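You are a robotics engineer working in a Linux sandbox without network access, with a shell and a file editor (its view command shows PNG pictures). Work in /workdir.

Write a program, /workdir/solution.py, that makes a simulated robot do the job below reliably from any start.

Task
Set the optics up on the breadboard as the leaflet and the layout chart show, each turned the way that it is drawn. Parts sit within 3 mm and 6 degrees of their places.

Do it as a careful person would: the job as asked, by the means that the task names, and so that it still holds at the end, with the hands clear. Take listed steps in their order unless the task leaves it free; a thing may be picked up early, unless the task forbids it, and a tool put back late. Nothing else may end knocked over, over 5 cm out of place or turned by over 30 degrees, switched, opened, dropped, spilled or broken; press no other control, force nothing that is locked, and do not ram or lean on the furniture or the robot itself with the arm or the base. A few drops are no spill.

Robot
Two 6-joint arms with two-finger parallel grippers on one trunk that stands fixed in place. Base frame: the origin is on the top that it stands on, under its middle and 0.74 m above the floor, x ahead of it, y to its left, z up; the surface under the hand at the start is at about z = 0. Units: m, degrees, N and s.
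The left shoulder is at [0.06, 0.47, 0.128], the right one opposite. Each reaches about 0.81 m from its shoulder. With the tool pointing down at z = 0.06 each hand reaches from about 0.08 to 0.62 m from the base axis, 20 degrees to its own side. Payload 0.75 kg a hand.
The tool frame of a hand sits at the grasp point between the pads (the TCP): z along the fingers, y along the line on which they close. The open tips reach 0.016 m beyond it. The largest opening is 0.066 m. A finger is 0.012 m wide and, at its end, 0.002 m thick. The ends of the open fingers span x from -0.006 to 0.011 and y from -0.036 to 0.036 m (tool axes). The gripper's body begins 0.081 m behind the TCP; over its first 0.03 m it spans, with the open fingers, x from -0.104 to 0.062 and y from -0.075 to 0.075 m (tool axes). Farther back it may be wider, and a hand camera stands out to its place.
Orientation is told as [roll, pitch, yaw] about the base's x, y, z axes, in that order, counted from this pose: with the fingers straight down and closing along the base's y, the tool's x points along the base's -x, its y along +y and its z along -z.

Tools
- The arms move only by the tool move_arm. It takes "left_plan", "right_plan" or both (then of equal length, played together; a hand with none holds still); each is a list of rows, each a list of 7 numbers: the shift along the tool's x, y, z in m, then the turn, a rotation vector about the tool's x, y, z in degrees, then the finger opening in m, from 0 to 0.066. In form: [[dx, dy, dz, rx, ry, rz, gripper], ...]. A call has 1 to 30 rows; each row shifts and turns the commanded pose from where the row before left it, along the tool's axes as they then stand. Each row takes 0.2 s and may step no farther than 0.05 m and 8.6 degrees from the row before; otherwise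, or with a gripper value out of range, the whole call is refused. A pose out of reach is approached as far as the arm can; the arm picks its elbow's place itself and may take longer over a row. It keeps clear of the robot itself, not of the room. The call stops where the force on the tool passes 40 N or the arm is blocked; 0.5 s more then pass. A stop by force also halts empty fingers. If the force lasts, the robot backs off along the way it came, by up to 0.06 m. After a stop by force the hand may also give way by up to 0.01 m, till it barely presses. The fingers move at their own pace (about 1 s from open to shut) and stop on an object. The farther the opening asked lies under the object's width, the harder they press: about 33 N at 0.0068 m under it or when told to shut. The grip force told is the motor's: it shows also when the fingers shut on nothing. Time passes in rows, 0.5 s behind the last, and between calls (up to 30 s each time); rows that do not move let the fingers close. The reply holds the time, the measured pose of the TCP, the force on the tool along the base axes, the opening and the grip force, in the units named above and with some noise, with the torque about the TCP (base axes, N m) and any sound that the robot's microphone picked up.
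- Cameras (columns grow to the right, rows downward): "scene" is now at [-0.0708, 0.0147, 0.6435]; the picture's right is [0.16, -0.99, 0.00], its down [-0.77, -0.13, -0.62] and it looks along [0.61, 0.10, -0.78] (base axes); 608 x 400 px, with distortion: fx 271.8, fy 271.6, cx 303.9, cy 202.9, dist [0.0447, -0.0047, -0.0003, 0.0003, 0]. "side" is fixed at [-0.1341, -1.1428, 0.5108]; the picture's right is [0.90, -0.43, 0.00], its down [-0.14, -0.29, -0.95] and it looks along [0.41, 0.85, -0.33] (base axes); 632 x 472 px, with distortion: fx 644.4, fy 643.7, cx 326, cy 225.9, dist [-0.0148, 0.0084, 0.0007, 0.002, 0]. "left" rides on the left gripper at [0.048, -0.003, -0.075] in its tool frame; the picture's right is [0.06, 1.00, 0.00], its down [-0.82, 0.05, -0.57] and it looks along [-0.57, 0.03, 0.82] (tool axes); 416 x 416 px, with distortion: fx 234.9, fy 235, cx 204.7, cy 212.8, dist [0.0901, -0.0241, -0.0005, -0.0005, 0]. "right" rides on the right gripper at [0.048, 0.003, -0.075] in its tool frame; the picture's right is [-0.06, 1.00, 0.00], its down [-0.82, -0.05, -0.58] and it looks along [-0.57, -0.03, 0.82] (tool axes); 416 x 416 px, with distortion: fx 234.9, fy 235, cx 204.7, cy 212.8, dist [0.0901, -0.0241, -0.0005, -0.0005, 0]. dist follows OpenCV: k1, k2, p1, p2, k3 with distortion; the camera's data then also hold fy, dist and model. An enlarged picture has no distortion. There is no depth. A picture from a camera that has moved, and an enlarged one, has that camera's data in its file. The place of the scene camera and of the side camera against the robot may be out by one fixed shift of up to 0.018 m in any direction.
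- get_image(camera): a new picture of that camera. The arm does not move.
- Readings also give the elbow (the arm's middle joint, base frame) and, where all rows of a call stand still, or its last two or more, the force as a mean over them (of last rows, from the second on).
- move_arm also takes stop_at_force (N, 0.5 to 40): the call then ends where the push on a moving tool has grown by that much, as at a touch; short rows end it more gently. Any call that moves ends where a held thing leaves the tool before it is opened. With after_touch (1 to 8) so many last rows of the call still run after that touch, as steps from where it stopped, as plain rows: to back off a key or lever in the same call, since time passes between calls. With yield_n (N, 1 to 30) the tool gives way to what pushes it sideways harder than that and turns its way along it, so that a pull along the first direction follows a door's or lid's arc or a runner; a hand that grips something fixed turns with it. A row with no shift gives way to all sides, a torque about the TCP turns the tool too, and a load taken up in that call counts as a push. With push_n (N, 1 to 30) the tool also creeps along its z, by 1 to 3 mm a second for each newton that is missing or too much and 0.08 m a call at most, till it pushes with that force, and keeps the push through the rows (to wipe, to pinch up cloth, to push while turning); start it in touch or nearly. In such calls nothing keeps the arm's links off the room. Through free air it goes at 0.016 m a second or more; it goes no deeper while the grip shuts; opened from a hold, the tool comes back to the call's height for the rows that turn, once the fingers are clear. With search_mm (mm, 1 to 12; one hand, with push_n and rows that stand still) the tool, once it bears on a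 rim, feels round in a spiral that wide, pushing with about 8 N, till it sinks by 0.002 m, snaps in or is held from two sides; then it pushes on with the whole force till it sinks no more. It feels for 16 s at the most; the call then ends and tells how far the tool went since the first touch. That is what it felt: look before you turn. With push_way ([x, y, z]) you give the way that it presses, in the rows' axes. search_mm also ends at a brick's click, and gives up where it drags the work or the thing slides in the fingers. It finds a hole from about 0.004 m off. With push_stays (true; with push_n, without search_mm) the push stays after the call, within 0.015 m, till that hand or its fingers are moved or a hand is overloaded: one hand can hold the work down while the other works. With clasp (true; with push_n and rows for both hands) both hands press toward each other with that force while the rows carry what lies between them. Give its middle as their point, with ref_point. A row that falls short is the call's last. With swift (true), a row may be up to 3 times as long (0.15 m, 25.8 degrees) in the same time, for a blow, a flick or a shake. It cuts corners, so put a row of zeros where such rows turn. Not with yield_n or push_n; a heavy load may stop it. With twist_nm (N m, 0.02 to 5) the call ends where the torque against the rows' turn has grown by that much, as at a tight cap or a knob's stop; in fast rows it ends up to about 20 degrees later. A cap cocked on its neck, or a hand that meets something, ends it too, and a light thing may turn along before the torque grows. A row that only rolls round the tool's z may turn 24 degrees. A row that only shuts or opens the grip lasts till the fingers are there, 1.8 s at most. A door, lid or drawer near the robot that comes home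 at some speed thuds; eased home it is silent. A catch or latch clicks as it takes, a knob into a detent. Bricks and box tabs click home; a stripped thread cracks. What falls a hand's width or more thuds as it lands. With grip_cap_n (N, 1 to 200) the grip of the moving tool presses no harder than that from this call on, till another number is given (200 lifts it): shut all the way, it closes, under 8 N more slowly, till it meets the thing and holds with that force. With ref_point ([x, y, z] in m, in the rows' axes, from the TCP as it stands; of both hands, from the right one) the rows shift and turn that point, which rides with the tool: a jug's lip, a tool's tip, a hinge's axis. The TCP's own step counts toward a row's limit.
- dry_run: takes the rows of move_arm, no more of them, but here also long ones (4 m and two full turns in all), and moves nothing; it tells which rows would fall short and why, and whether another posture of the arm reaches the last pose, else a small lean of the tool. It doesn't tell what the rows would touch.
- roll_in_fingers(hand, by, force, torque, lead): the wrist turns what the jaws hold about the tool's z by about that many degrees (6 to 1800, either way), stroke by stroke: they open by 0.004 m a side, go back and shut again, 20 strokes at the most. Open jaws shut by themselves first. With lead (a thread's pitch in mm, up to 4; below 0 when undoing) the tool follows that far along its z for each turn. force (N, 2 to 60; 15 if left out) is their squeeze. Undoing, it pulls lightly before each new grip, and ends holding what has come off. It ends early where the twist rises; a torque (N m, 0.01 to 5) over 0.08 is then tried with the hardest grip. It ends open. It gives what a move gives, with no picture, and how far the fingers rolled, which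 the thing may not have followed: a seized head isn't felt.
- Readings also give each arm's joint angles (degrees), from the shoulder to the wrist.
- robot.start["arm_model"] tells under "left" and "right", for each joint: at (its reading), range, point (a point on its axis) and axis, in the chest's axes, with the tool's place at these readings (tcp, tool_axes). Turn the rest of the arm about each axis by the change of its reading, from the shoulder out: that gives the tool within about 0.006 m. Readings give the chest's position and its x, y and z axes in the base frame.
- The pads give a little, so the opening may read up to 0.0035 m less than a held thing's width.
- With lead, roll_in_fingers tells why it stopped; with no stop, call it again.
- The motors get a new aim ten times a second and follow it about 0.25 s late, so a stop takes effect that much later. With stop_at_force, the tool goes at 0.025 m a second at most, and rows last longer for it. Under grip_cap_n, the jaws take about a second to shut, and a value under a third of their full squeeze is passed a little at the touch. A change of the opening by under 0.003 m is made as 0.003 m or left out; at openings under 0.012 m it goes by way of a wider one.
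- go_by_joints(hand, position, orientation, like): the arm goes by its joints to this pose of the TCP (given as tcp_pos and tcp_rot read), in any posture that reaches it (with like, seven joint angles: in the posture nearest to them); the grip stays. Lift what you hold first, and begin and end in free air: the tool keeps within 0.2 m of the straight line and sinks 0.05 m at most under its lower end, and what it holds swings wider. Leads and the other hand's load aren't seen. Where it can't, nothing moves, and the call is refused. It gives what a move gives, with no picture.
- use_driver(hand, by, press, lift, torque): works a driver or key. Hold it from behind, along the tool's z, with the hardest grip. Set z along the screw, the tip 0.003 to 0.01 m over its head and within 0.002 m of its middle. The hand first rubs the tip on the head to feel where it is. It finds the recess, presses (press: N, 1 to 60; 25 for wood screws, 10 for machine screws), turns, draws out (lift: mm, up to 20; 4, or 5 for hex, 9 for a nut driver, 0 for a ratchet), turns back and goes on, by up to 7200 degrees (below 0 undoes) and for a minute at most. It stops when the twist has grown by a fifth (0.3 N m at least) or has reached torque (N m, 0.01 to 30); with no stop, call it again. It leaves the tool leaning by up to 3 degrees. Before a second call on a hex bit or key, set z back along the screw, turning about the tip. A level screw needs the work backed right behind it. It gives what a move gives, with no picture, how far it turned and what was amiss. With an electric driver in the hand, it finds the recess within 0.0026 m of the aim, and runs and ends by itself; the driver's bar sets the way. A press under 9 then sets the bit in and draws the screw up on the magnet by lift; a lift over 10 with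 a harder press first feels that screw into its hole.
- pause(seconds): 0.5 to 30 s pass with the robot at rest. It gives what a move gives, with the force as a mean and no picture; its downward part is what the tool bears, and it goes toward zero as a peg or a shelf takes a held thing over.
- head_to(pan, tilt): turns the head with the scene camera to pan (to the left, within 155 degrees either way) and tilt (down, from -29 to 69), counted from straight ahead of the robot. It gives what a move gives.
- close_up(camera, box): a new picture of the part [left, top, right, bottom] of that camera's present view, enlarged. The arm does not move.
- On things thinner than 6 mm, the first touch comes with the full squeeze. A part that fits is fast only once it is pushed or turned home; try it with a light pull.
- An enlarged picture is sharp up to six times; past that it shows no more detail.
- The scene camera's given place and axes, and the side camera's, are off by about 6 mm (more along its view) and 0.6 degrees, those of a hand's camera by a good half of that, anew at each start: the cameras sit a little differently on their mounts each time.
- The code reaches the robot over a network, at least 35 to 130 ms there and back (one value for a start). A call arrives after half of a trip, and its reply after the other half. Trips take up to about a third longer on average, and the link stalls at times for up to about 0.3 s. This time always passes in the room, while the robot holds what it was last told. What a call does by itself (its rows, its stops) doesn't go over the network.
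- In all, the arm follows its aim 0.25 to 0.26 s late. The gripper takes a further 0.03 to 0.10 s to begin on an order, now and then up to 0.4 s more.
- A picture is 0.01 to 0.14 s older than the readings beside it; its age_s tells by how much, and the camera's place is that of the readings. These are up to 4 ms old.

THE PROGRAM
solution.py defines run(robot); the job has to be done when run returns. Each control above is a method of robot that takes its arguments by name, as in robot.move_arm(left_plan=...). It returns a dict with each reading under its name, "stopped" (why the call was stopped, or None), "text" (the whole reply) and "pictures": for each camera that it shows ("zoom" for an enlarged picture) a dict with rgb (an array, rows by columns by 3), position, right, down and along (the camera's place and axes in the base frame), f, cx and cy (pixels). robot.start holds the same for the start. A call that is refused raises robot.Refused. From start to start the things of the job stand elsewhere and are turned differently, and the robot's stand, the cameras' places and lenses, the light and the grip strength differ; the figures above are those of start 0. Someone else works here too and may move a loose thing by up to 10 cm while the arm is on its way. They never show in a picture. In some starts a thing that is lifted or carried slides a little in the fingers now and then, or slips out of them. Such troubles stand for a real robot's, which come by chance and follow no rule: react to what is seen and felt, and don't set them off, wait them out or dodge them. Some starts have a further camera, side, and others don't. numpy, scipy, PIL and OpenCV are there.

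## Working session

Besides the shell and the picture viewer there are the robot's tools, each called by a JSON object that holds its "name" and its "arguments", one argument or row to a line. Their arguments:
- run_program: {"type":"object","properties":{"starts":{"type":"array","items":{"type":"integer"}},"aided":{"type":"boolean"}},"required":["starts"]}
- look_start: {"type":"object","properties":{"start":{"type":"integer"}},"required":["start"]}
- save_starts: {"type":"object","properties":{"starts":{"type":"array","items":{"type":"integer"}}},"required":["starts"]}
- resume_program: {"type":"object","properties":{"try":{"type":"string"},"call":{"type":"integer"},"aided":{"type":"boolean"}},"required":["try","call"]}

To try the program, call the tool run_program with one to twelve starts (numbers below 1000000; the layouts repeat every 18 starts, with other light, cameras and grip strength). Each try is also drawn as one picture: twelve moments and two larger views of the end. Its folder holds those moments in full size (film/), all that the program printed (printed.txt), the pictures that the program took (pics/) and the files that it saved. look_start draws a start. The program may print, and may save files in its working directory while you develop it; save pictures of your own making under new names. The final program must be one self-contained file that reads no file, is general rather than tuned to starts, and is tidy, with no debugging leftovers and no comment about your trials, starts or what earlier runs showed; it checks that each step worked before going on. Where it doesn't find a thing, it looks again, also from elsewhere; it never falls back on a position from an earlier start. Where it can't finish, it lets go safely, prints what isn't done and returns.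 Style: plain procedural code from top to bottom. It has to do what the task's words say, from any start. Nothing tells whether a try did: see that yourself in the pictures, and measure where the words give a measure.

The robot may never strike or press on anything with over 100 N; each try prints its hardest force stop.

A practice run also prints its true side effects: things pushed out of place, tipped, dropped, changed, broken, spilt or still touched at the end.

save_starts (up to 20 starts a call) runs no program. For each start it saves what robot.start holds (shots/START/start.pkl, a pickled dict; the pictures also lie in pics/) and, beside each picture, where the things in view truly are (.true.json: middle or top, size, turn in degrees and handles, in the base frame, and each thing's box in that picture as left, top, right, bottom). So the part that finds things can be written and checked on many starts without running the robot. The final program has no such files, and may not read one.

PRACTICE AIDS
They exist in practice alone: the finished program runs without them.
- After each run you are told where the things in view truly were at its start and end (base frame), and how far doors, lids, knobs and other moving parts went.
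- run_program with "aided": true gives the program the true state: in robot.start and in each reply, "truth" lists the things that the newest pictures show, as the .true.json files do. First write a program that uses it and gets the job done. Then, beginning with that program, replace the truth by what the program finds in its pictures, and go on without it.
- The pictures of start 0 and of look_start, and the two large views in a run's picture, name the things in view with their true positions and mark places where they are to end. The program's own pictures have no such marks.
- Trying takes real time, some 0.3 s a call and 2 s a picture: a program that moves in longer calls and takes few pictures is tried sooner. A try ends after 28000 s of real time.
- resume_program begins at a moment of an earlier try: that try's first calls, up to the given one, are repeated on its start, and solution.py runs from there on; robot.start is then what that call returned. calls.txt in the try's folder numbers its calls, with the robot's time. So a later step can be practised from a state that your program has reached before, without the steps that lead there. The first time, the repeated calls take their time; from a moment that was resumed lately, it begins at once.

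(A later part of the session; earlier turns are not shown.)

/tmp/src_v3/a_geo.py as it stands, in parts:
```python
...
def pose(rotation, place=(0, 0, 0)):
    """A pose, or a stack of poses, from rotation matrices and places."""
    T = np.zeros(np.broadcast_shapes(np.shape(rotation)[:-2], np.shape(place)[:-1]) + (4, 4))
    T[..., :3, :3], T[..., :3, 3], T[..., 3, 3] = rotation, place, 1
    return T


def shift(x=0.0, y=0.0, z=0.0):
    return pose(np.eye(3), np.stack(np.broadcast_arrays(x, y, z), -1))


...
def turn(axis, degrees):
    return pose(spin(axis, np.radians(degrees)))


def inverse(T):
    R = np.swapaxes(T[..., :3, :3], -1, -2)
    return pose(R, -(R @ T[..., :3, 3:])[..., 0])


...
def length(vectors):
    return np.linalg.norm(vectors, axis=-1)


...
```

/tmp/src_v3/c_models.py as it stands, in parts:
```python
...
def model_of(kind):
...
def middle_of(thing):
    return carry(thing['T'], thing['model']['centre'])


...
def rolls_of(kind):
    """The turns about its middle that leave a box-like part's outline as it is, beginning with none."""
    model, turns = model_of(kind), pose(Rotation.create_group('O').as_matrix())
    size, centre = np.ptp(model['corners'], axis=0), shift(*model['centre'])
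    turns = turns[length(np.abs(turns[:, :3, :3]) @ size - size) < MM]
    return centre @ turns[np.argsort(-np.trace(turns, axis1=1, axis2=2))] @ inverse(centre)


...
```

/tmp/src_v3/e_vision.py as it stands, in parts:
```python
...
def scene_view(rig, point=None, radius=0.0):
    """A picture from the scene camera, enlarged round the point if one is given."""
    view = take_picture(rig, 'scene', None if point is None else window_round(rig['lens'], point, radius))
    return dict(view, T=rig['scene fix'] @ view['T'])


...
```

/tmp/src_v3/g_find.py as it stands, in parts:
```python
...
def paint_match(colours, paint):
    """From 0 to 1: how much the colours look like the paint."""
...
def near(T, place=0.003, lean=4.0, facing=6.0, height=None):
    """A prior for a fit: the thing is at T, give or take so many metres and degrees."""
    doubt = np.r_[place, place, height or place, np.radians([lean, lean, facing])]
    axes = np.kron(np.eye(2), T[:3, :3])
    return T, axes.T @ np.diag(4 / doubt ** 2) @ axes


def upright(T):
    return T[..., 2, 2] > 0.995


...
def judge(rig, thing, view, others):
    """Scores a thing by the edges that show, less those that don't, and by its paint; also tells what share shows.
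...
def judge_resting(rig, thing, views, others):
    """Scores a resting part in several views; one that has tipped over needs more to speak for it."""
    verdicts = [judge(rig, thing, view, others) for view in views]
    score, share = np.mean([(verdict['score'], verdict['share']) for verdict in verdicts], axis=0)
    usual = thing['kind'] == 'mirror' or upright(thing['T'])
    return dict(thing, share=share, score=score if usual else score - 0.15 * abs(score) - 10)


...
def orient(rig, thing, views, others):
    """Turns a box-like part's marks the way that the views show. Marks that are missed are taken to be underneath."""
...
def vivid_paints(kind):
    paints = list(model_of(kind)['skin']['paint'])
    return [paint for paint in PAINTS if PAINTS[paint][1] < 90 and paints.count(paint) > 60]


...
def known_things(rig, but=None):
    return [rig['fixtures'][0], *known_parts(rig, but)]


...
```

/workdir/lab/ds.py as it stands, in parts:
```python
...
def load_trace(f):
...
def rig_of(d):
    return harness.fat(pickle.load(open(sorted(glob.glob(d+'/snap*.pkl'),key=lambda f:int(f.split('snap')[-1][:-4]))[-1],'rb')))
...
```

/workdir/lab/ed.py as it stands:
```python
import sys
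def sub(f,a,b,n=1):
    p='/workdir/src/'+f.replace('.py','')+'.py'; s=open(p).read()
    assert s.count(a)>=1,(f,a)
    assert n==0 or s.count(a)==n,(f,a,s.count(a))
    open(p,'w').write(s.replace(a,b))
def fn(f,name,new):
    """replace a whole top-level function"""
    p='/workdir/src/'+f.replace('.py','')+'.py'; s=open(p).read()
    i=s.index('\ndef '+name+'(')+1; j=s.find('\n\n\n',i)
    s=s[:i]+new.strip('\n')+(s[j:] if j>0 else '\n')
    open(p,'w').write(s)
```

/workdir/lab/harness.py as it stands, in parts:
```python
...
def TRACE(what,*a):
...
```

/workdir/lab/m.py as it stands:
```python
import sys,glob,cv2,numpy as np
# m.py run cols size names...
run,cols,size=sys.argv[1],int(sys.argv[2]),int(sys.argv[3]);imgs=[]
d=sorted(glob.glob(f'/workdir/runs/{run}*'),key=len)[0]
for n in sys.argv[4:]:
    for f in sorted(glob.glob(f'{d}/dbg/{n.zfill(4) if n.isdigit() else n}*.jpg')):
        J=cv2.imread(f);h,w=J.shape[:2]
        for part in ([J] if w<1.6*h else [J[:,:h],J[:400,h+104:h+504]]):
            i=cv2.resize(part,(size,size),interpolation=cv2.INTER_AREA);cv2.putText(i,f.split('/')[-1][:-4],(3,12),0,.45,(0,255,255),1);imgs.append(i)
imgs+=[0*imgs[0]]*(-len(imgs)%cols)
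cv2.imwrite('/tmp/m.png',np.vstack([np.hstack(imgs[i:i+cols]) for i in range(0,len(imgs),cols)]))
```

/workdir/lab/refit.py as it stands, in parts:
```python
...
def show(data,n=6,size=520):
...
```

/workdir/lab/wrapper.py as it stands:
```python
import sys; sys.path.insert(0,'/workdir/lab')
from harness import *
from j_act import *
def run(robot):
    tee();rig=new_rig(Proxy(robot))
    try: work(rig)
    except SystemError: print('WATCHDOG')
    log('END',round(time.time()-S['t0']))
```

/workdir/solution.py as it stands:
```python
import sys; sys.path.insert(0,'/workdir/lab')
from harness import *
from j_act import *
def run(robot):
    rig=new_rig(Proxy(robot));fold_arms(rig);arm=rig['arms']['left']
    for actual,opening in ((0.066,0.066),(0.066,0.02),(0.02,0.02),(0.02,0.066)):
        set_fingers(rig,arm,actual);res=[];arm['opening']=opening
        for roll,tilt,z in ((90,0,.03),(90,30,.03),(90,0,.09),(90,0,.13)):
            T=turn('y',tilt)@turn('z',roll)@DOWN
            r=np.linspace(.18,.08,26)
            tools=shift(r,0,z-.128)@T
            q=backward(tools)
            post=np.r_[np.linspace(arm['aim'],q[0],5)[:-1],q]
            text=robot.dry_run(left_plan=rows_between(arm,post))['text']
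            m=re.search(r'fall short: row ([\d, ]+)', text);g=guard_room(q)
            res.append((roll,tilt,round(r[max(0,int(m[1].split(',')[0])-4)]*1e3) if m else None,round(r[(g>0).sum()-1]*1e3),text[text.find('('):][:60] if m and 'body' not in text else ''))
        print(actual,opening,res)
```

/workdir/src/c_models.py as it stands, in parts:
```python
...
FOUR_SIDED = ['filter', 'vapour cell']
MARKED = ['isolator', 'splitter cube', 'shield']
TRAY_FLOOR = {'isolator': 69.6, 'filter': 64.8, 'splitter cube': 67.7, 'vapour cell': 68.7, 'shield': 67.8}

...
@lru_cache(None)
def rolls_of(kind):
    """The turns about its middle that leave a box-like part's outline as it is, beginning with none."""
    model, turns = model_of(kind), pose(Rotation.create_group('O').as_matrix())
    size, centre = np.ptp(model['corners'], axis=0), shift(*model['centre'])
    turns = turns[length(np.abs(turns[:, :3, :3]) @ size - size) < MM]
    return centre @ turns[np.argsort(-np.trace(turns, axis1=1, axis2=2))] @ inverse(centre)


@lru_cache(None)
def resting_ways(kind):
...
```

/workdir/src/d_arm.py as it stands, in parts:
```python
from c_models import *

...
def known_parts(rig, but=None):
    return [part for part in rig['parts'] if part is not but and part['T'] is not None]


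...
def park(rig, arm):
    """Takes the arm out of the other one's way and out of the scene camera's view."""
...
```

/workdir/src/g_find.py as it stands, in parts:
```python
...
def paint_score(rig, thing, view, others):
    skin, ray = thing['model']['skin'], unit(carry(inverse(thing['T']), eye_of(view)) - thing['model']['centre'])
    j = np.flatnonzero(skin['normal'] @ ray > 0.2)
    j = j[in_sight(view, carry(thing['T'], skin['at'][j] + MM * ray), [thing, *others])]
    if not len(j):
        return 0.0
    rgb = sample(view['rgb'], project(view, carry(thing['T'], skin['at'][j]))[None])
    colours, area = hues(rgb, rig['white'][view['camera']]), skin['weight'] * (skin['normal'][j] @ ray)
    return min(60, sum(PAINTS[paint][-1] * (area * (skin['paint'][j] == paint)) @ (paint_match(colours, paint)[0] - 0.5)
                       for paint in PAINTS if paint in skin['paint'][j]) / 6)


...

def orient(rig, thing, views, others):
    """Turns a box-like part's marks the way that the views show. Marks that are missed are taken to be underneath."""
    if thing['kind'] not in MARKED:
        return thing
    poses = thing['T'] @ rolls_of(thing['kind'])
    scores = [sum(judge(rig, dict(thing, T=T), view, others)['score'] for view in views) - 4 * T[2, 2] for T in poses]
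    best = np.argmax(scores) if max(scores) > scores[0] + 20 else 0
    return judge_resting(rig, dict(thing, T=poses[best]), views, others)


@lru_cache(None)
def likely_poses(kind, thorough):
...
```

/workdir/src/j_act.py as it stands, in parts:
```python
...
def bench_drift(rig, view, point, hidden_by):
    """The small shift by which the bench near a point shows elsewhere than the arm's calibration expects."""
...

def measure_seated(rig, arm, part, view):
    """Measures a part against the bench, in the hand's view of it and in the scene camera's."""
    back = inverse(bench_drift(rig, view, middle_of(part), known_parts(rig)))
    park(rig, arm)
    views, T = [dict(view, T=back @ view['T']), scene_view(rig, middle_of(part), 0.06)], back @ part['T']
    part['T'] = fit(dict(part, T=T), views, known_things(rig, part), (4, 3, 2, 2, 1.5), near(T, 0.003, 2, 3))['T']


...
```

View /tmp/m.png

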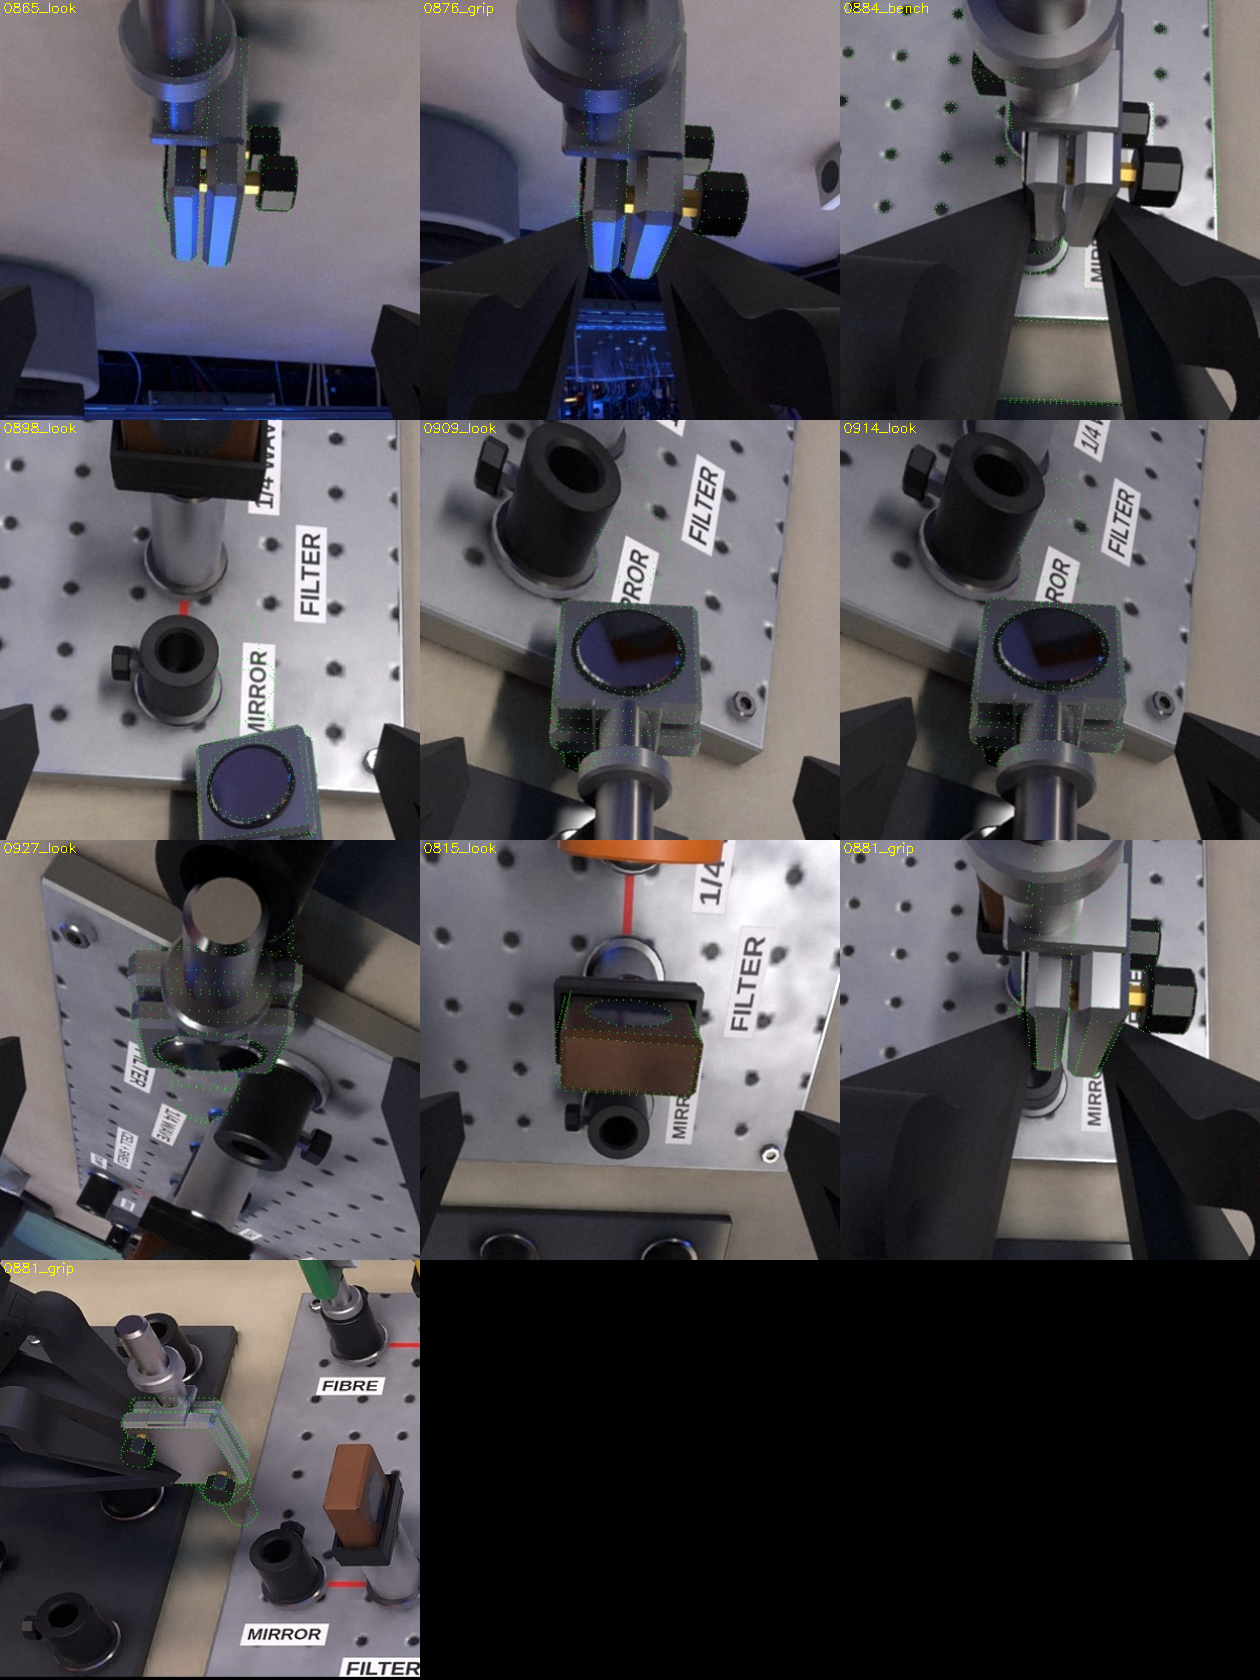

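```bash
cd /workdir; awk -F'[][ ]' '$2>=1140 && $2<=1485' runs/026_start12/log.txt | grep -v askew | cut -c1-190; grep "exam" runs/026_start12/log.txt | head -30 | cut -c1-140;  awk -F'[][ ]' '$2>=585 && $2<=636' runs/026_start6/log.txt | grep -v askew | cut -c1-190; cat lab/ds.py
```

```text
[1140 878s] sink -2.5 1.1 [0.21, 0.22] 15
[1141 878s] sink -2.1 0.6 [0.13, 0.11] 17
[1144 880s] bench bench share 0.59 score 0 [-0.4 -0.5  0.3  0.   0.   0. ]
[1145 881s] afar 0.70 [-0.1  0.   0.1]
[1145 881s] grip splitter cube share 0.64 score 189 [ 0.   1.4  0.   3.2 -0.3  0.3] [0. 0. 0. 0. 0. 0.] 55
[1146 882s] glide [-0.3  0.5  0.3  0.1 -0.1  0.2]
[1148 883s] bench bench share 0.59 score 0 [-0.9 -0.3  0.1  0.   0.   0. ]
[1149 884s] afar 0.71 [-0.1 -0.   0.2]
[1149 884s] grip splitter cube share 0.66 score 224 [ 0.1 -0.  -0.1 -0.  -0.   0. ] [ 0.  -0.  -0.  -0.  -0.   0.1] -1
[1149 884s] sink 8.8 1.8 [-0.24, -0.39] 0
[1150 885s] sink 4.1 0.7 [-0.01, 0.16] 0
[1151 885s] sink 1.7 1.2 [-0.06, 0.29] 0
[1152 886s] sink -2.0 1.9 [0.14, 0.46] 4
[1153 886s] sink -2.1 1.7 [0.14, 0.41] 5
[1154 887s] sink -2.7 2.0 [0.2, 0.45] 7
[1155 887s] sink -2.8 1.7 [0.19, 0.38] 8
[1156 888s] sink -2.8 1.8 [0.2, 0.41] 10
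[1157 888s] sink -2.6 1.2 [0.13, 0.27] 11
[1158 889s] sink -2.5 1.2 [0.13, 0.27] 12
[1159 889s] sink -2.5 1.2 [0.13, 0.27] 14
[1160 890s] sink -2.4 1.1 [0.11, 0.25] 15
[1161 890s] sink -1.9 0.1 [0.02, 0.02] 17
[1164 892s] bench bench share 0.59 score 0 [-0.1 -0.3  0.1  0.   0.   0. ]
[1165 892s] afar 0.68 [-0.1  0.   0.1]
[1165 892s] grip splitter cube share 0.63 score 205 [-0.1  2.7 -0.1  5.8  0.1 -0.2] [0. 0. 0. 0. 0. 0.] 103
[1166 893s] glide [-0.5  0.3  0.2  0.3 -0.2  0.2]
[1168 894s] bench bench share 0.58 score 0 [-0.3 -0.3  0.3  0.   0.   0. ]
[1169 894s] afar 0.71 [-0.1 -0.1  0.2]
[1169 895s] grip splitter cube share 0.68 score 219 [ 0.  -0.1  0.  -0.1 -0.   0. ] [-0.  -0.1 -0.  -0.2  0.1  0.2] -1
[1169 895s] sink 8.9 2.1 [-0.33, -0.41] 0
[1170 895s] sink 7.1 2.1 [0.05, 0.52] 0
[1171 895s] sink 0.7 0.5 [0.11, 0.05] 0
[1172 896s] sink -1.0 1.8 [0.14, 0.43] 4
[1173 896s] sink -3.2 2.0 [0.21, 0.44] 5
[1179 898s] look splitter cube share 0.73 score 160
[1179 898s] handsaw [-0.5  0.3  0.7  0.   0.1 -0. ]
[1179 899s] bench bench share 0.59 score 0 [-0.  -0.3  0.3  0.   0.   0. ]
[1182 901s] placed [-0.5  0.4 -0.   0.3 -0.   0.1]
[1182 901s] SNAP
[1187 903s] MOVE shield left cost 2.1/1 w41 tilt 15>15 from [-267.2  275.    -0.9] up1.00 to [-55.   -8.   67.8] up1.00
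[1190 905s] look shield share 0.61 score -23
[1190 905s] PRINT Setback: the shield is not where it was.
[1190 905s] SNAP
[1221 938s] exam shield share 0.45 score -30 [-266.8  275.7   16.1    3.     1.   265.5]
[1227 942s] exam shield share 0.03 score -37 [-331.4   66.7   15.6    2.     1.    87.6]
[1261 971s] exam shield share 0.19 score -46 [140.5 113.   54.8   3.    0.2  40.3]
[1270 979s] exam shield share 0.12 score -55 [-54.4 289.4  19.    2.    1.   35.1]
[1287 990s] exam shield share 0.10 score -30 [-222.2 -386.    40.8    3.     0.1   73.9]
[1301 999s] exam shield share 0.18 score 8 [-112.3  674.4   47.6    2.     0.2   65.8]
[1307 1003s] exam shield share 0.18 score -1 [-247.5  397.    21.8    2.     0.1   65. ]
[1316 1043s] exam shield share 0.43 score -43 [-267.1  275.3   16.9    3.     1.   265.5]
[1323 1047s] PRINT Setback: no shield is in sight.
[1323 1047s] SNAP
[1352 1068s] exam shield share 0.43 score -42 [-266.7  275.5   16.6    3.     1.   270.3]
[1358 1073s] exam shield share 0.04 score -53 [-350.    64.9   16.     2.     1.    86.9]
[1381 1091s] exam shield share 0.09 score -179 [  -9.7 -287.8   25.8    2.    -0.1   31.1]
[1390 1097s] exam shield share 0.14 score -19 [-245.7 -365.5   50.1    2.     0.2  103.9]
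[1407 1109s] exam shield share 0.28 score -15 [-233.7  410.3   22.8    3.     0.2  105.1]
[1416 1116s] exam shield share 0.40 score 29 [-267.3  276.6   16.     3.     1.    54.5]
[1427 1122s] exam shield share 0.02 score -223 [  53.6 -425.3   48.3    2.     0.1   41.5]
[1439 1132s] exam shield share 0.26 score -53 [-232.1 -527.    20.3    3.     0.1   87.5]
[1445 1137s] exam shield share 0.21 score -11 [-235.2 -409.8   21.6    2.    -0.8   77.6]
[1462 1150s] exam shield share 0.27 score -6 [-231.6  417.2   21.5    3.     0.1   62.5]
[1471 1157s] exam shield share 0.26 score -73 [-126.   688.2   28.5    3.    -0.7   45.1]
[1474 1192s] exam shield share 0.74 score 107 [-267.7  276.2   13.9    1.     1.   270.3]
[1481 1200s] MOVE shield left cost 2.1/1 w41 tilt 14>15 from [-267.4  276.4   -2.4] up1.00 to [-55.   -8.   67.8] up1.00
[1484 1201s] look shield share 0.74 score 13
[84 77s] exam splitter cube share 0.87 score 230 [-184.5  276.5   14.6    1.     1.   271.3]
[89 80s] exam isolator share 0.84 score 247 [-230.8 -284.4   13.     1.     1.   243.3]
[92 83s] exam fibre collimator share 0.66 score 167 [  37.8 -185.7   51.6    1.     1.   204.1]
[95 85s] exam iris share 0.74 score 107 [ 115.5 -457.    45.4    1.     1.   171.3]
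[98 87s] exam quarter-wave plate share 0.70 score 132 [-11.7 -69.2  52.3   1.    1.  153.2]
[101 89s] exam filter share 0.80 score 142 [-106.3 -474.4   18.3    1.     1.   140.8]
[107 96s] exam photodiode share 0.62 score 154 [ 23.4   5.5  23.9   2.    0.  126.5]
[110 98s] exam half-wave plate share 0.67 score 189 [-172.8   60.8   39.6    1.     1.   109.8]
[113 175s] exam shield share 0.76 score 212 [-267.2  275.3   15.4    1.     1.   268.3]
[119 182s] exam beam dump share 0.71 score 263 [ 62.9 -38.2  51.4   2.    1.  253.8]
[130 198s] exam mirror share 0.55 score 166 [-100.1  349.4   22.8    3.    -0.2  249.7]
[136 209s] exam mirror share 0.55 score 183 [123.3 213.9  26.4   2.   -0.4 207.4]
[141 212s] exam vapour cell share 0.69 score 211 [-147.5 -394.6   14.3    1.     1.   184.9]
[147 221s] exam mirror share 0.70 score 245 [ -63.2 -300.1   22.8    2.    -0.2  160.9]
[150 223s] exam lens share 0.71 score 145 [-13.5 119.8  52.8   1.    1.  129.1]
[275 296s] exam isolator share 0.86 score 253 [-242.7 -188.6   13.1    1.     1.   235.5]
[1221 938s] exam shield share 0.45 score -30 [-266.8  275.7   16.1    3.     1.   265.5]
[1227 942s] exam shield share 0.03 score -37 [-331.4   66.7   15.6    2.     1.    87.6]
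[1261 971s] exam shield share 0.19 score -46 [140.5 113.   54.8   3.    0.2  40.3]
[1270 979s] exam shield share 0.12 score -55 [-54.4 289.4  19.    2.    1.   35.1]
[1287 990s] exam shield share 0.10 score -30 [-222.2 -386.    40.8    3.     0.1   73.9]
[1301 999s] exam shield share 0.18 score 8 [-112.3  674.4   47.6    2.     0.2   65.8]
[1307 1003s] exam shield share 0.18 score -1 [-247.5  397.    21.8    2.     0.1   65. ]
[1316 1043s] exam shield share 0.43 score -43 [-267.1  275.3   16.9    3.     1.   265.5]
[1352 1068s] exam shield share 0.43 score -42 [-266.7  275.5   16.6    3.     1.   270.3]
[1358 1073s] exam shield share 0.04 score -53 [-350.    64.9   16.     2.     1.    86.9]
[1381 1091s] exam shield share 0.09 score -179 [  -9.7 -287.8   25.8    2.    -0.1   31.1]
[1390 1097s] exam shield share 0.14 score -19 [-245.7 -365.5   50.1    2.     0.2  103.9]
[1407 1109s] exam shield share 0.28 score -15 [-233.7  410.3   22.8    3.     0.2  105.1]
[1416 1116s] exam shield share 0.40 score 29 [-267.3  276.6   16.     3.     1.    54.5]
[588 591s] look mirror share 0.58 score 232
[588 591s] handsaw [ 0.2  1.8 -2.9  2.  -1.3 -0.4]
[588 591s] placed [ 0.2  1.8 -2.9  2.  -1.3 -0.4]
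[588 591s] SNAP
[595 595s] change mirror 0.275
[601 605s] exam mirror share 0.02 score -135 [-139.7 -249.3   32.4    2.     0.7    0. ]
[601 605s] PRINT Setback: the mirror is not where it was.
[601 605s] SNAP
[629 665s] exam mirror share 0.55 score 183 [-135.4  300.6   18.     2.     0.   218.2]
[636 670s] MOVE mirror left cost 4.0/1 w16 tilt 45>45 from [-122.5  340.4   16.9] up0.00 to [ -55. -170.   20.] up1.00
from data import *
from j_act import *
import os,harness
@lru_cache(None)
def picmap(d):
    calls=[int(l.split()[0]) for l in open(d+'/calls.txt') if 'close_up' in l or 'get_image' in l]
    pics=sorted((f for f in glob.glob(d+'/pics/*.png') if not os.path.basename(f).startswith('000_')),key=lambda f:int(os.path.basename(f).split('_')[0]))
    return dict(zip(calls,pics))
def load_trace(f):
    d=os.path.dirname(os.path.dirname(f)); n=int(os.path.basename(f)[:4])
    D=harness.fat(pickle.load(open(f,'rb')))
    if 'views' in D:
        for v in D['views']: v['rgb']=cv2.imdecode(v['png'],1)
        D['view']=D['views'][0];return D
    while n not in picmap(d): n-=1
    D['view']['rgb']=cv2.imread(picmap(d)[n])[...,::-1].copy()
    return D
def rig_of(d):
    return harness.fat(pickle.load(open(sorted(glob.glob(d+'/snap*.pkl'),key=lambda f:int(f.split('snap')[-1][:-4]))[-1],'rb')))
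def truth(s,rig):
    out={}
    for f in glob.glob(f'/workdir/shots/{s%18}/pics/*.true.json'):
        for t in json.load(open(f))['things']:
            if t['name'] in NAMES: out[tuple(t['centre'])]=(NAMES[t['name']],carry(rig['fixtures'][1]['T'],np.array(t['centre'])))
    return list(out.values())
def pic_view(f,rig):
    j=json.load(open(f[:-3]+'json'));j['rgb']=cv2.imread(f)[...,::-1].copy()
    v=view_of(j);return dict(v,camera='scene',T=rig['scene fix']@v['T'])
def first_map(d,rig):
    P=picmap(d);calls=sorted(P);fs=[]
    for c in calls[4:]:
        if fs and c!=last+1: break
        fs.append(P[c]);last=c
    return from_above([pic_view(f,rig) for f in fs],(-0.45,-0.8),(0.5,0.8),1600)
from harness import mm
```

```bash
cd /workdir/lab; python m.py 026_start12 4 400 0113_exam 1190_look 1221_exam 1316_exam 1416_exam 1474_exam 1484_look 1165_grip; cp /tmp/m.png /tmp/m1.png; grep exam ../runs/026_start6/log.txt | grep mirror | head -5 | cut -c1-140; grep "exam shield" ../runs/026_*/log.txt | grep -v start12 | cut -c1-160; grep "look shield" ../runs/02[2-6]*/log.txt | cut -c9-100
```

```text
[107 177s] exam mirror share 0.59 score 209 [-154.5 -238.    16.9    2.    -0.   315.3]
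[118 204s] exam mirror share 0.52 score 163 [-156.3 -193.5   19.4    2.     0.   212.3]
[127 218s] exam mirror share 0.74 score 373 [163.4 118.6  12.9   2.    0.3 177.9]
[601 605s] exam mirror share 0.02 score -135 [-139.7 -249.3   32.4    2.     0.7    0. ]
[629 665s] exam mirror share 0.55 score 183 [-135.4  300.6   18.     2.     0.   218.2]
../runs/026_start1/log.txt:[118 187s] exam shield share 0.74 score 225 [166.  410.   16.5   1.    1.  291.1]
../runs/026_start2/log.txt:[138 205s] exam shield share 0.57 score 56 [-272.5  188.9   15.     3.     1.   258.7]
../runs/026_start6/log.txt:[112 181s] exam shield share 0.74 score 165 [ 43.2 446.4  12.3   1.    1.  293.7]
022_start0/log.txt:[1434 1070s] look shield share 0.79 score 265
022_start0/log.txt:[1439 1071s] look shield share 0.66 score 244
022_start0/log.txt:[1463 1084s] look shield share 0.71 score 116
022_start3/log.txt:[1153 964s] look shield share 0.81 score 65
022_start3/log.txt:[1157 965s] look shield share 0.84 score 52
022_start3/log.txt:[1179 978s] look shield share 0.76 score 107
022_start4/log.txt:[1577 1190s] look shield share 0.61 score 226
022_start4/log.txt:[1581 1191s] look shield share 0.65 score 215
022_start4/log.txt:[1603 1204s] look shield share 0.73 score 228
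022_start5/log.txt:[1171 905s] look shield share 0.41 score 10
022_start5/log.txt:[1286 995s] look shield share 0.34 score -4
024_start5/log.txt:[3682 3127s] look shield share 0.67 score 12
024_start5/log.txt:[3686 3128s] look shield share 0.75 score 41
024_start5/log.txt:[3712 3141s] look shield share 0.85 score 63
026_start1/log.txt:[1085 877s] look shield share 0.86 score 148
026_start1/log.txt:[1089 879s] look shield share 0.86 score 160
026_start1/log.txt:[1114 894s] look shield share 0.84 score 38
026_start12/log.txt:[1190 905s] look shield share 0.61 score -23
026_start12/log.txt:[1484 1201s] look shield share 0.74 score 13
026_start12/log.txt:[1488 1203s] look shield share 0.78 score 34
026_start12/log.txt:[1514 1217s] look shield share 0.76 score 38
026_start6/log.txt:[1169 1052s] look shield share 0.62 score 151
026_start6/log.txt:[1173 1054s] look shield share 0.66 score 162
026_start6/log.txt:[1198 1068s] look shield share 0.65 score 102
```

View /tmp/m.png

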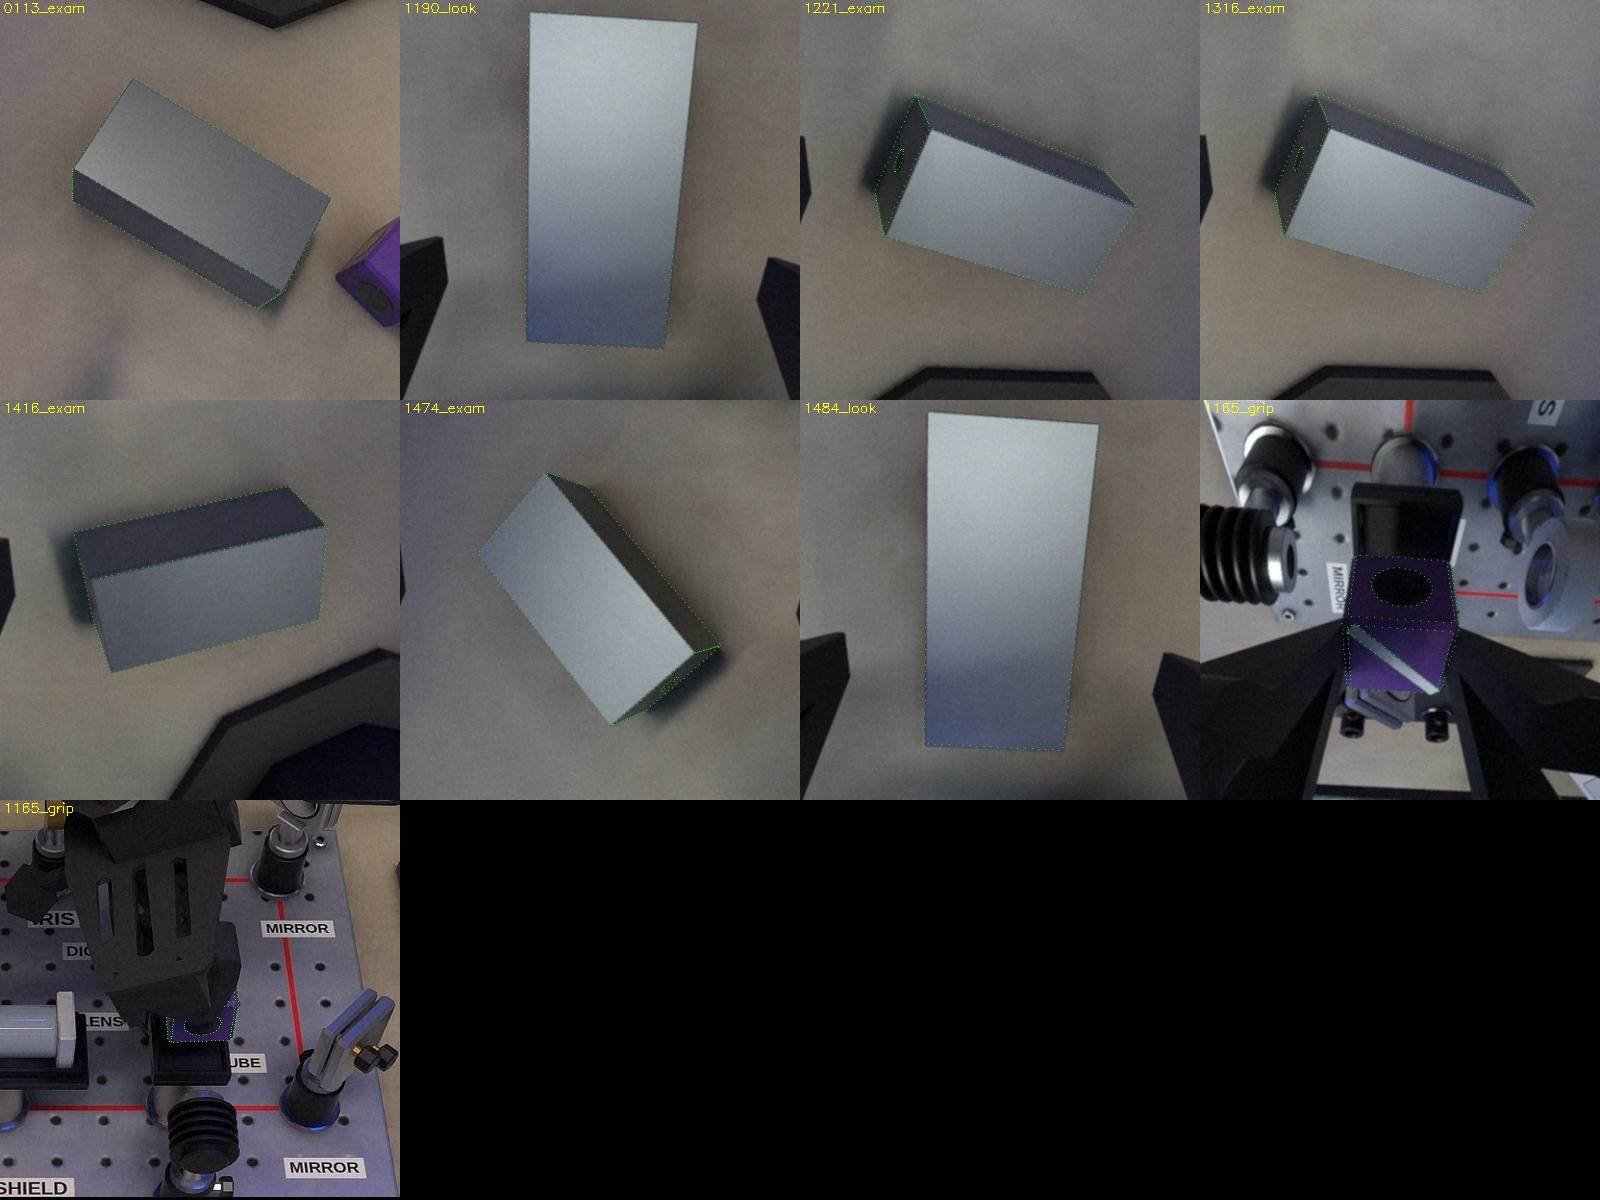

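```bash
cd /workdir; cat > /tmp/e.py <<'EOF'
from ed import *
sub('g_find',"""    return min(60, sum(PAINTS[paint][-1] * (area * (skin['paint'][j] == paint)) @ (paint_match(colours, paint)[0] - 0.5)
                       for paint in PAINTS if paint in skin['paint'][j]) / 6)
""","""    score = sum(PAINTS[paint][-1] * (area * (skin['paint'][j] == paint)) @ (paint_match(colours, paint)[0] - 0.5)
                for paint in PAINTS if paint in skin['paint'][j]) / 6
    return np.clip(score, -np.inf if vivid_paints(thing['kind']) else -20, 60)
""")
fn('c_models','rolls_of','''def rolls_of(kind):
    """The turns that leave the outline of a box-like part, or of a part's head, as it is, beginning with none."""
    if kind in POSTED:
        return shift(z=0.062) @ turn('x', np.arange(0, 360, 90)) @ shift(z=-0.062)
    model, turns = model_of(kind), pose(Rotation.create_group('O').as_matrix())
    size, centre = np.ptp(model['corners'], axis=0), shift(*model['centre'])
    turns = turns[length(np.abs(turns[:, :3, :3]) @ size - size) < MM]
    return centre @ turns[np.argsort(-np.trace(turns, axis1=1, axis2=2))] @ inverse(centre)
''')
fn('g_find','orient','''def orient(rig, thing, views, others):
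    """Turns a part's marks, or its post, the way that the views show. Marks that are missed may be underneath."""
    if thing['kind'] in FOUR_SIDED or (thing['kind'] in POSTED and upright(thing['T'])):
        return thing
    rolled = [dict(thing, T=T) for T in thing['T'] @ rolls_of(thing['kind'])]
    if thing['kind'] in POSTED:
        rolled[1:] = [fit(other, views, others, (6, 4, 3, 2, 1.5, 1.5), near(other['T'], 0.004, 6, 6))
                      for other in rolled[1:]]
    scores = [sum(judge(rig, other, view, others)['score'] for view in views) - 4 * other['T'][2, 2] for other in rolled]
    return judge_resting(rig, rolled[np.argmax(scores) if max(scores) > scores[0] + 20 else 0], views, others)
''')
sub('c_models',"MARKED = ['isolator', 'splitter cube', 'shield']\n","")
fn('j_act','measure_seated','''def measure_seated(rig, arm, part, seat, view):
    """Measures a part against the bench, in the hand's view of it and in the scene camera's."""
    back, others = inverse(bench_drift(rig, view, middle_of(part), known_parts(rig))), known_things(rig, part)
    park(rig, arm)
    views = [dict(view, T=back @ view['T']), scene_view(rig, middle_of(part), 0.06)]
    seated, seen = [judge_resting(rig, fit(dict(part, T=T), views, others, (4, 3, 2, 2, 1.5), near(T, 0.003, 2, 3)),
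                                  views, others) for T in (seat, back @ part['T'])]
    part['T'] = (seen if seen['score'] > seated['score'] + 5 else seated)['T']
''')
sub('j_act',"measure_seated(rig, arm, part, view)\n    TRACE","measure_seated(rig, arm, part, T, view)\n    TRACE")
EOF
cd lab; PYTHONPATH=. python /tmp/e.py; export OMP_NUM_THREADS=1 OPENBLAS_NUM_THREADS=1; grep -n MARKED ../src/*.py; cat > t4.py <<'EOF'
from ds import *
import re
for d in sys.argv[1:]:
  d='/workdir/runs/'+d;rig=rig_of(d)
  for f in sorted(glob.glob(d+'/dbg/*_look.pkl')+glob.glob(d+'/dbg/*_exam.pkl')):
    D=load_trace(f);th=D['thing']
    if th['share']<.3 or not (th['kind']=='shield' or th['kind'] in POSTED and not upright(th['T'])): continue
    v=D['view'];a=judge_resting(rig,th,[v],D['others']);t=time.time();b=orient(rig,th,[v],D['others'])
    ch=length(gap(a['T'],b['T'])[3:])>.1
    if ch or a['share']<.56 or th['kind']=='shield': print(f[-24:],th['kind'],f"{a['share']:.2f} {a['score']:.0f} -> {b['share']:.2f} {b['score']:.0f}",'CHANGED' if ch else '',f'{time.time()-t:.2f}')
EOF
python t4.py 026_start6 026_start12 026_start1 026_start2
```

```text
start6/dbg/0112_exam.pkl shield 0.74 165 -> 0.74 165  0.01
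start6/dbg/0118_exam.pkl mirror 0.54 171 -> 0.68 264 CHANGED 0.05
start6/dbg/0562_look.pkl mirror 0.63 242 -> 0.79 300 CHANGED 0.05
start6/dbg/0566_look.pkl mirror 0.61 231 -> 0.74 261 CHANGED 0.05
start6/dbg/0588_look.pkl mirror 0.58 232 -> 0.74 319 CHANGED 0.04
start6/dbg/0629_exam.pkl mirror 0.53 178 -> 0.53 178  0.05
start6/dbg/0865_look.pkl mirror 0.48 127 -> 0.75 254 CHANGED 0.04
start6/dbg/0869_look.pkl mirror 0.50 132 -> 0.77 254 CHANGED 0.04
start6/dbg/0898_look.pkl mirror 0.42 79 -> 0.54 135 CHANGED 0.04
start6/dbg/0909_look.pkl mirror 0.46 118 -> 0.67 252 CHANGED 0.05
start6/dbg/0914_look.pkl mirror 0.44 117 -> 0.61 211 CHANGED 0.05
start6/dbg/0927_look.pkl mirror 0.34 44 -> 0.43 87 CHANGED 0.06
start6/dbg/1169_look.pkl shield 0.62 151 -> 0.62 151  0.01
start6/dbg/1173_look.pkl shield 0.66 162 -> 0.66 162  0.01
start6/dbg/1198_look.pkl shield 0.65 102 -> 0.65 102  0.02
tart12/dbg/0113_exam.pkl shield 0.76 212 -> 0.76 212  0.01
tart12/dbg/0136_exam.pkl mirror 0.50 156 -> 0.50 156  0.05
tart12/dbg/0968_look.pkl mirror 0.53 162 -> 0.53 162  0.04
tart12/dbg/1190_look.pkl shield 0.61 69 -> 0.61 69  0.01
tart12/dbg/1221_exam.pkl shield 0.37 16 -> 0.37 16  0.01
tart12/dbg/1316_exam.pkl shield 0.25 -34 -> 0.25 -34  0.01
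tart12/dbg/1352_exam.pkl shield 0.29 -18 -> 0.29 -18  0.01
tart12/dbg/1416_exam.pkl shield 0.75 231 -> 0.75 231  0.01
tart12/dbg/1474_exam.pkl shield 0.74 176 -> 0.74 176  0.01
tart12/dbg/1484_look.pkl shield 0.74 101 -> 0.74 101  0.01
tart12/dbg/1488_look.pkl shield 0.78 113 -> 0.78 113  0.01
tart12/dbg/1514_look.pkl shield 0.76 53 -> 0.76 53  0.02
start1/dbg/0118_exam.pkl shield 0.74 225 -> 0.74 225  0.01
start1/dbg/1085_look.pkl shield 0.86 148 -> 0.86 148  0.01
start1/dbg/1089_look.pkl shield 0.86 160 -> 0.86 160  0.01
start1/dbg/1114_look.pkl shield 0.84 128 -> 0.84 128  0.02
start2/dbg/0121_exam.pkl mirror 0.48 154 -> 0.48 154  0.05
start2/dbg/0138_exam.pkl shield 0.60 115 -> 0.60 115  0.01
```

```bash
cd /workdir; cat > /tmp/e.py <<'EOF'
from ed import *
fn('g_find','judge_resting','''def judge_resting(rig, thing, views, others):
    """Scores a resting part in views that may disagree slightly; one that has tipped over needs more to speak for it."""
    reaches, prior = (3, 2, 1.5) * (len(views) > 1), near(thing['T'], 0.001, 1, 1)
    verdicts = [judge(rig, fit(thing, [view], others, reaches, prior), view, others) for view in views]
    score, share = np.mean([(verdict['score'], verdict['share']) for verdict in verdicts], axis=0)
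    usual = thing['kind'] == 'mirror' or upright(thing['T'])
    return dict(thing, share=share, score=score if usual else score - 0.15 * abs(score) - 10)
''')
EOF
cd lab; PYTHONPATH=. python /tmp/e.py; cd ..; cp lab/wrapper.py solution.py
```

```text
(no output)
```

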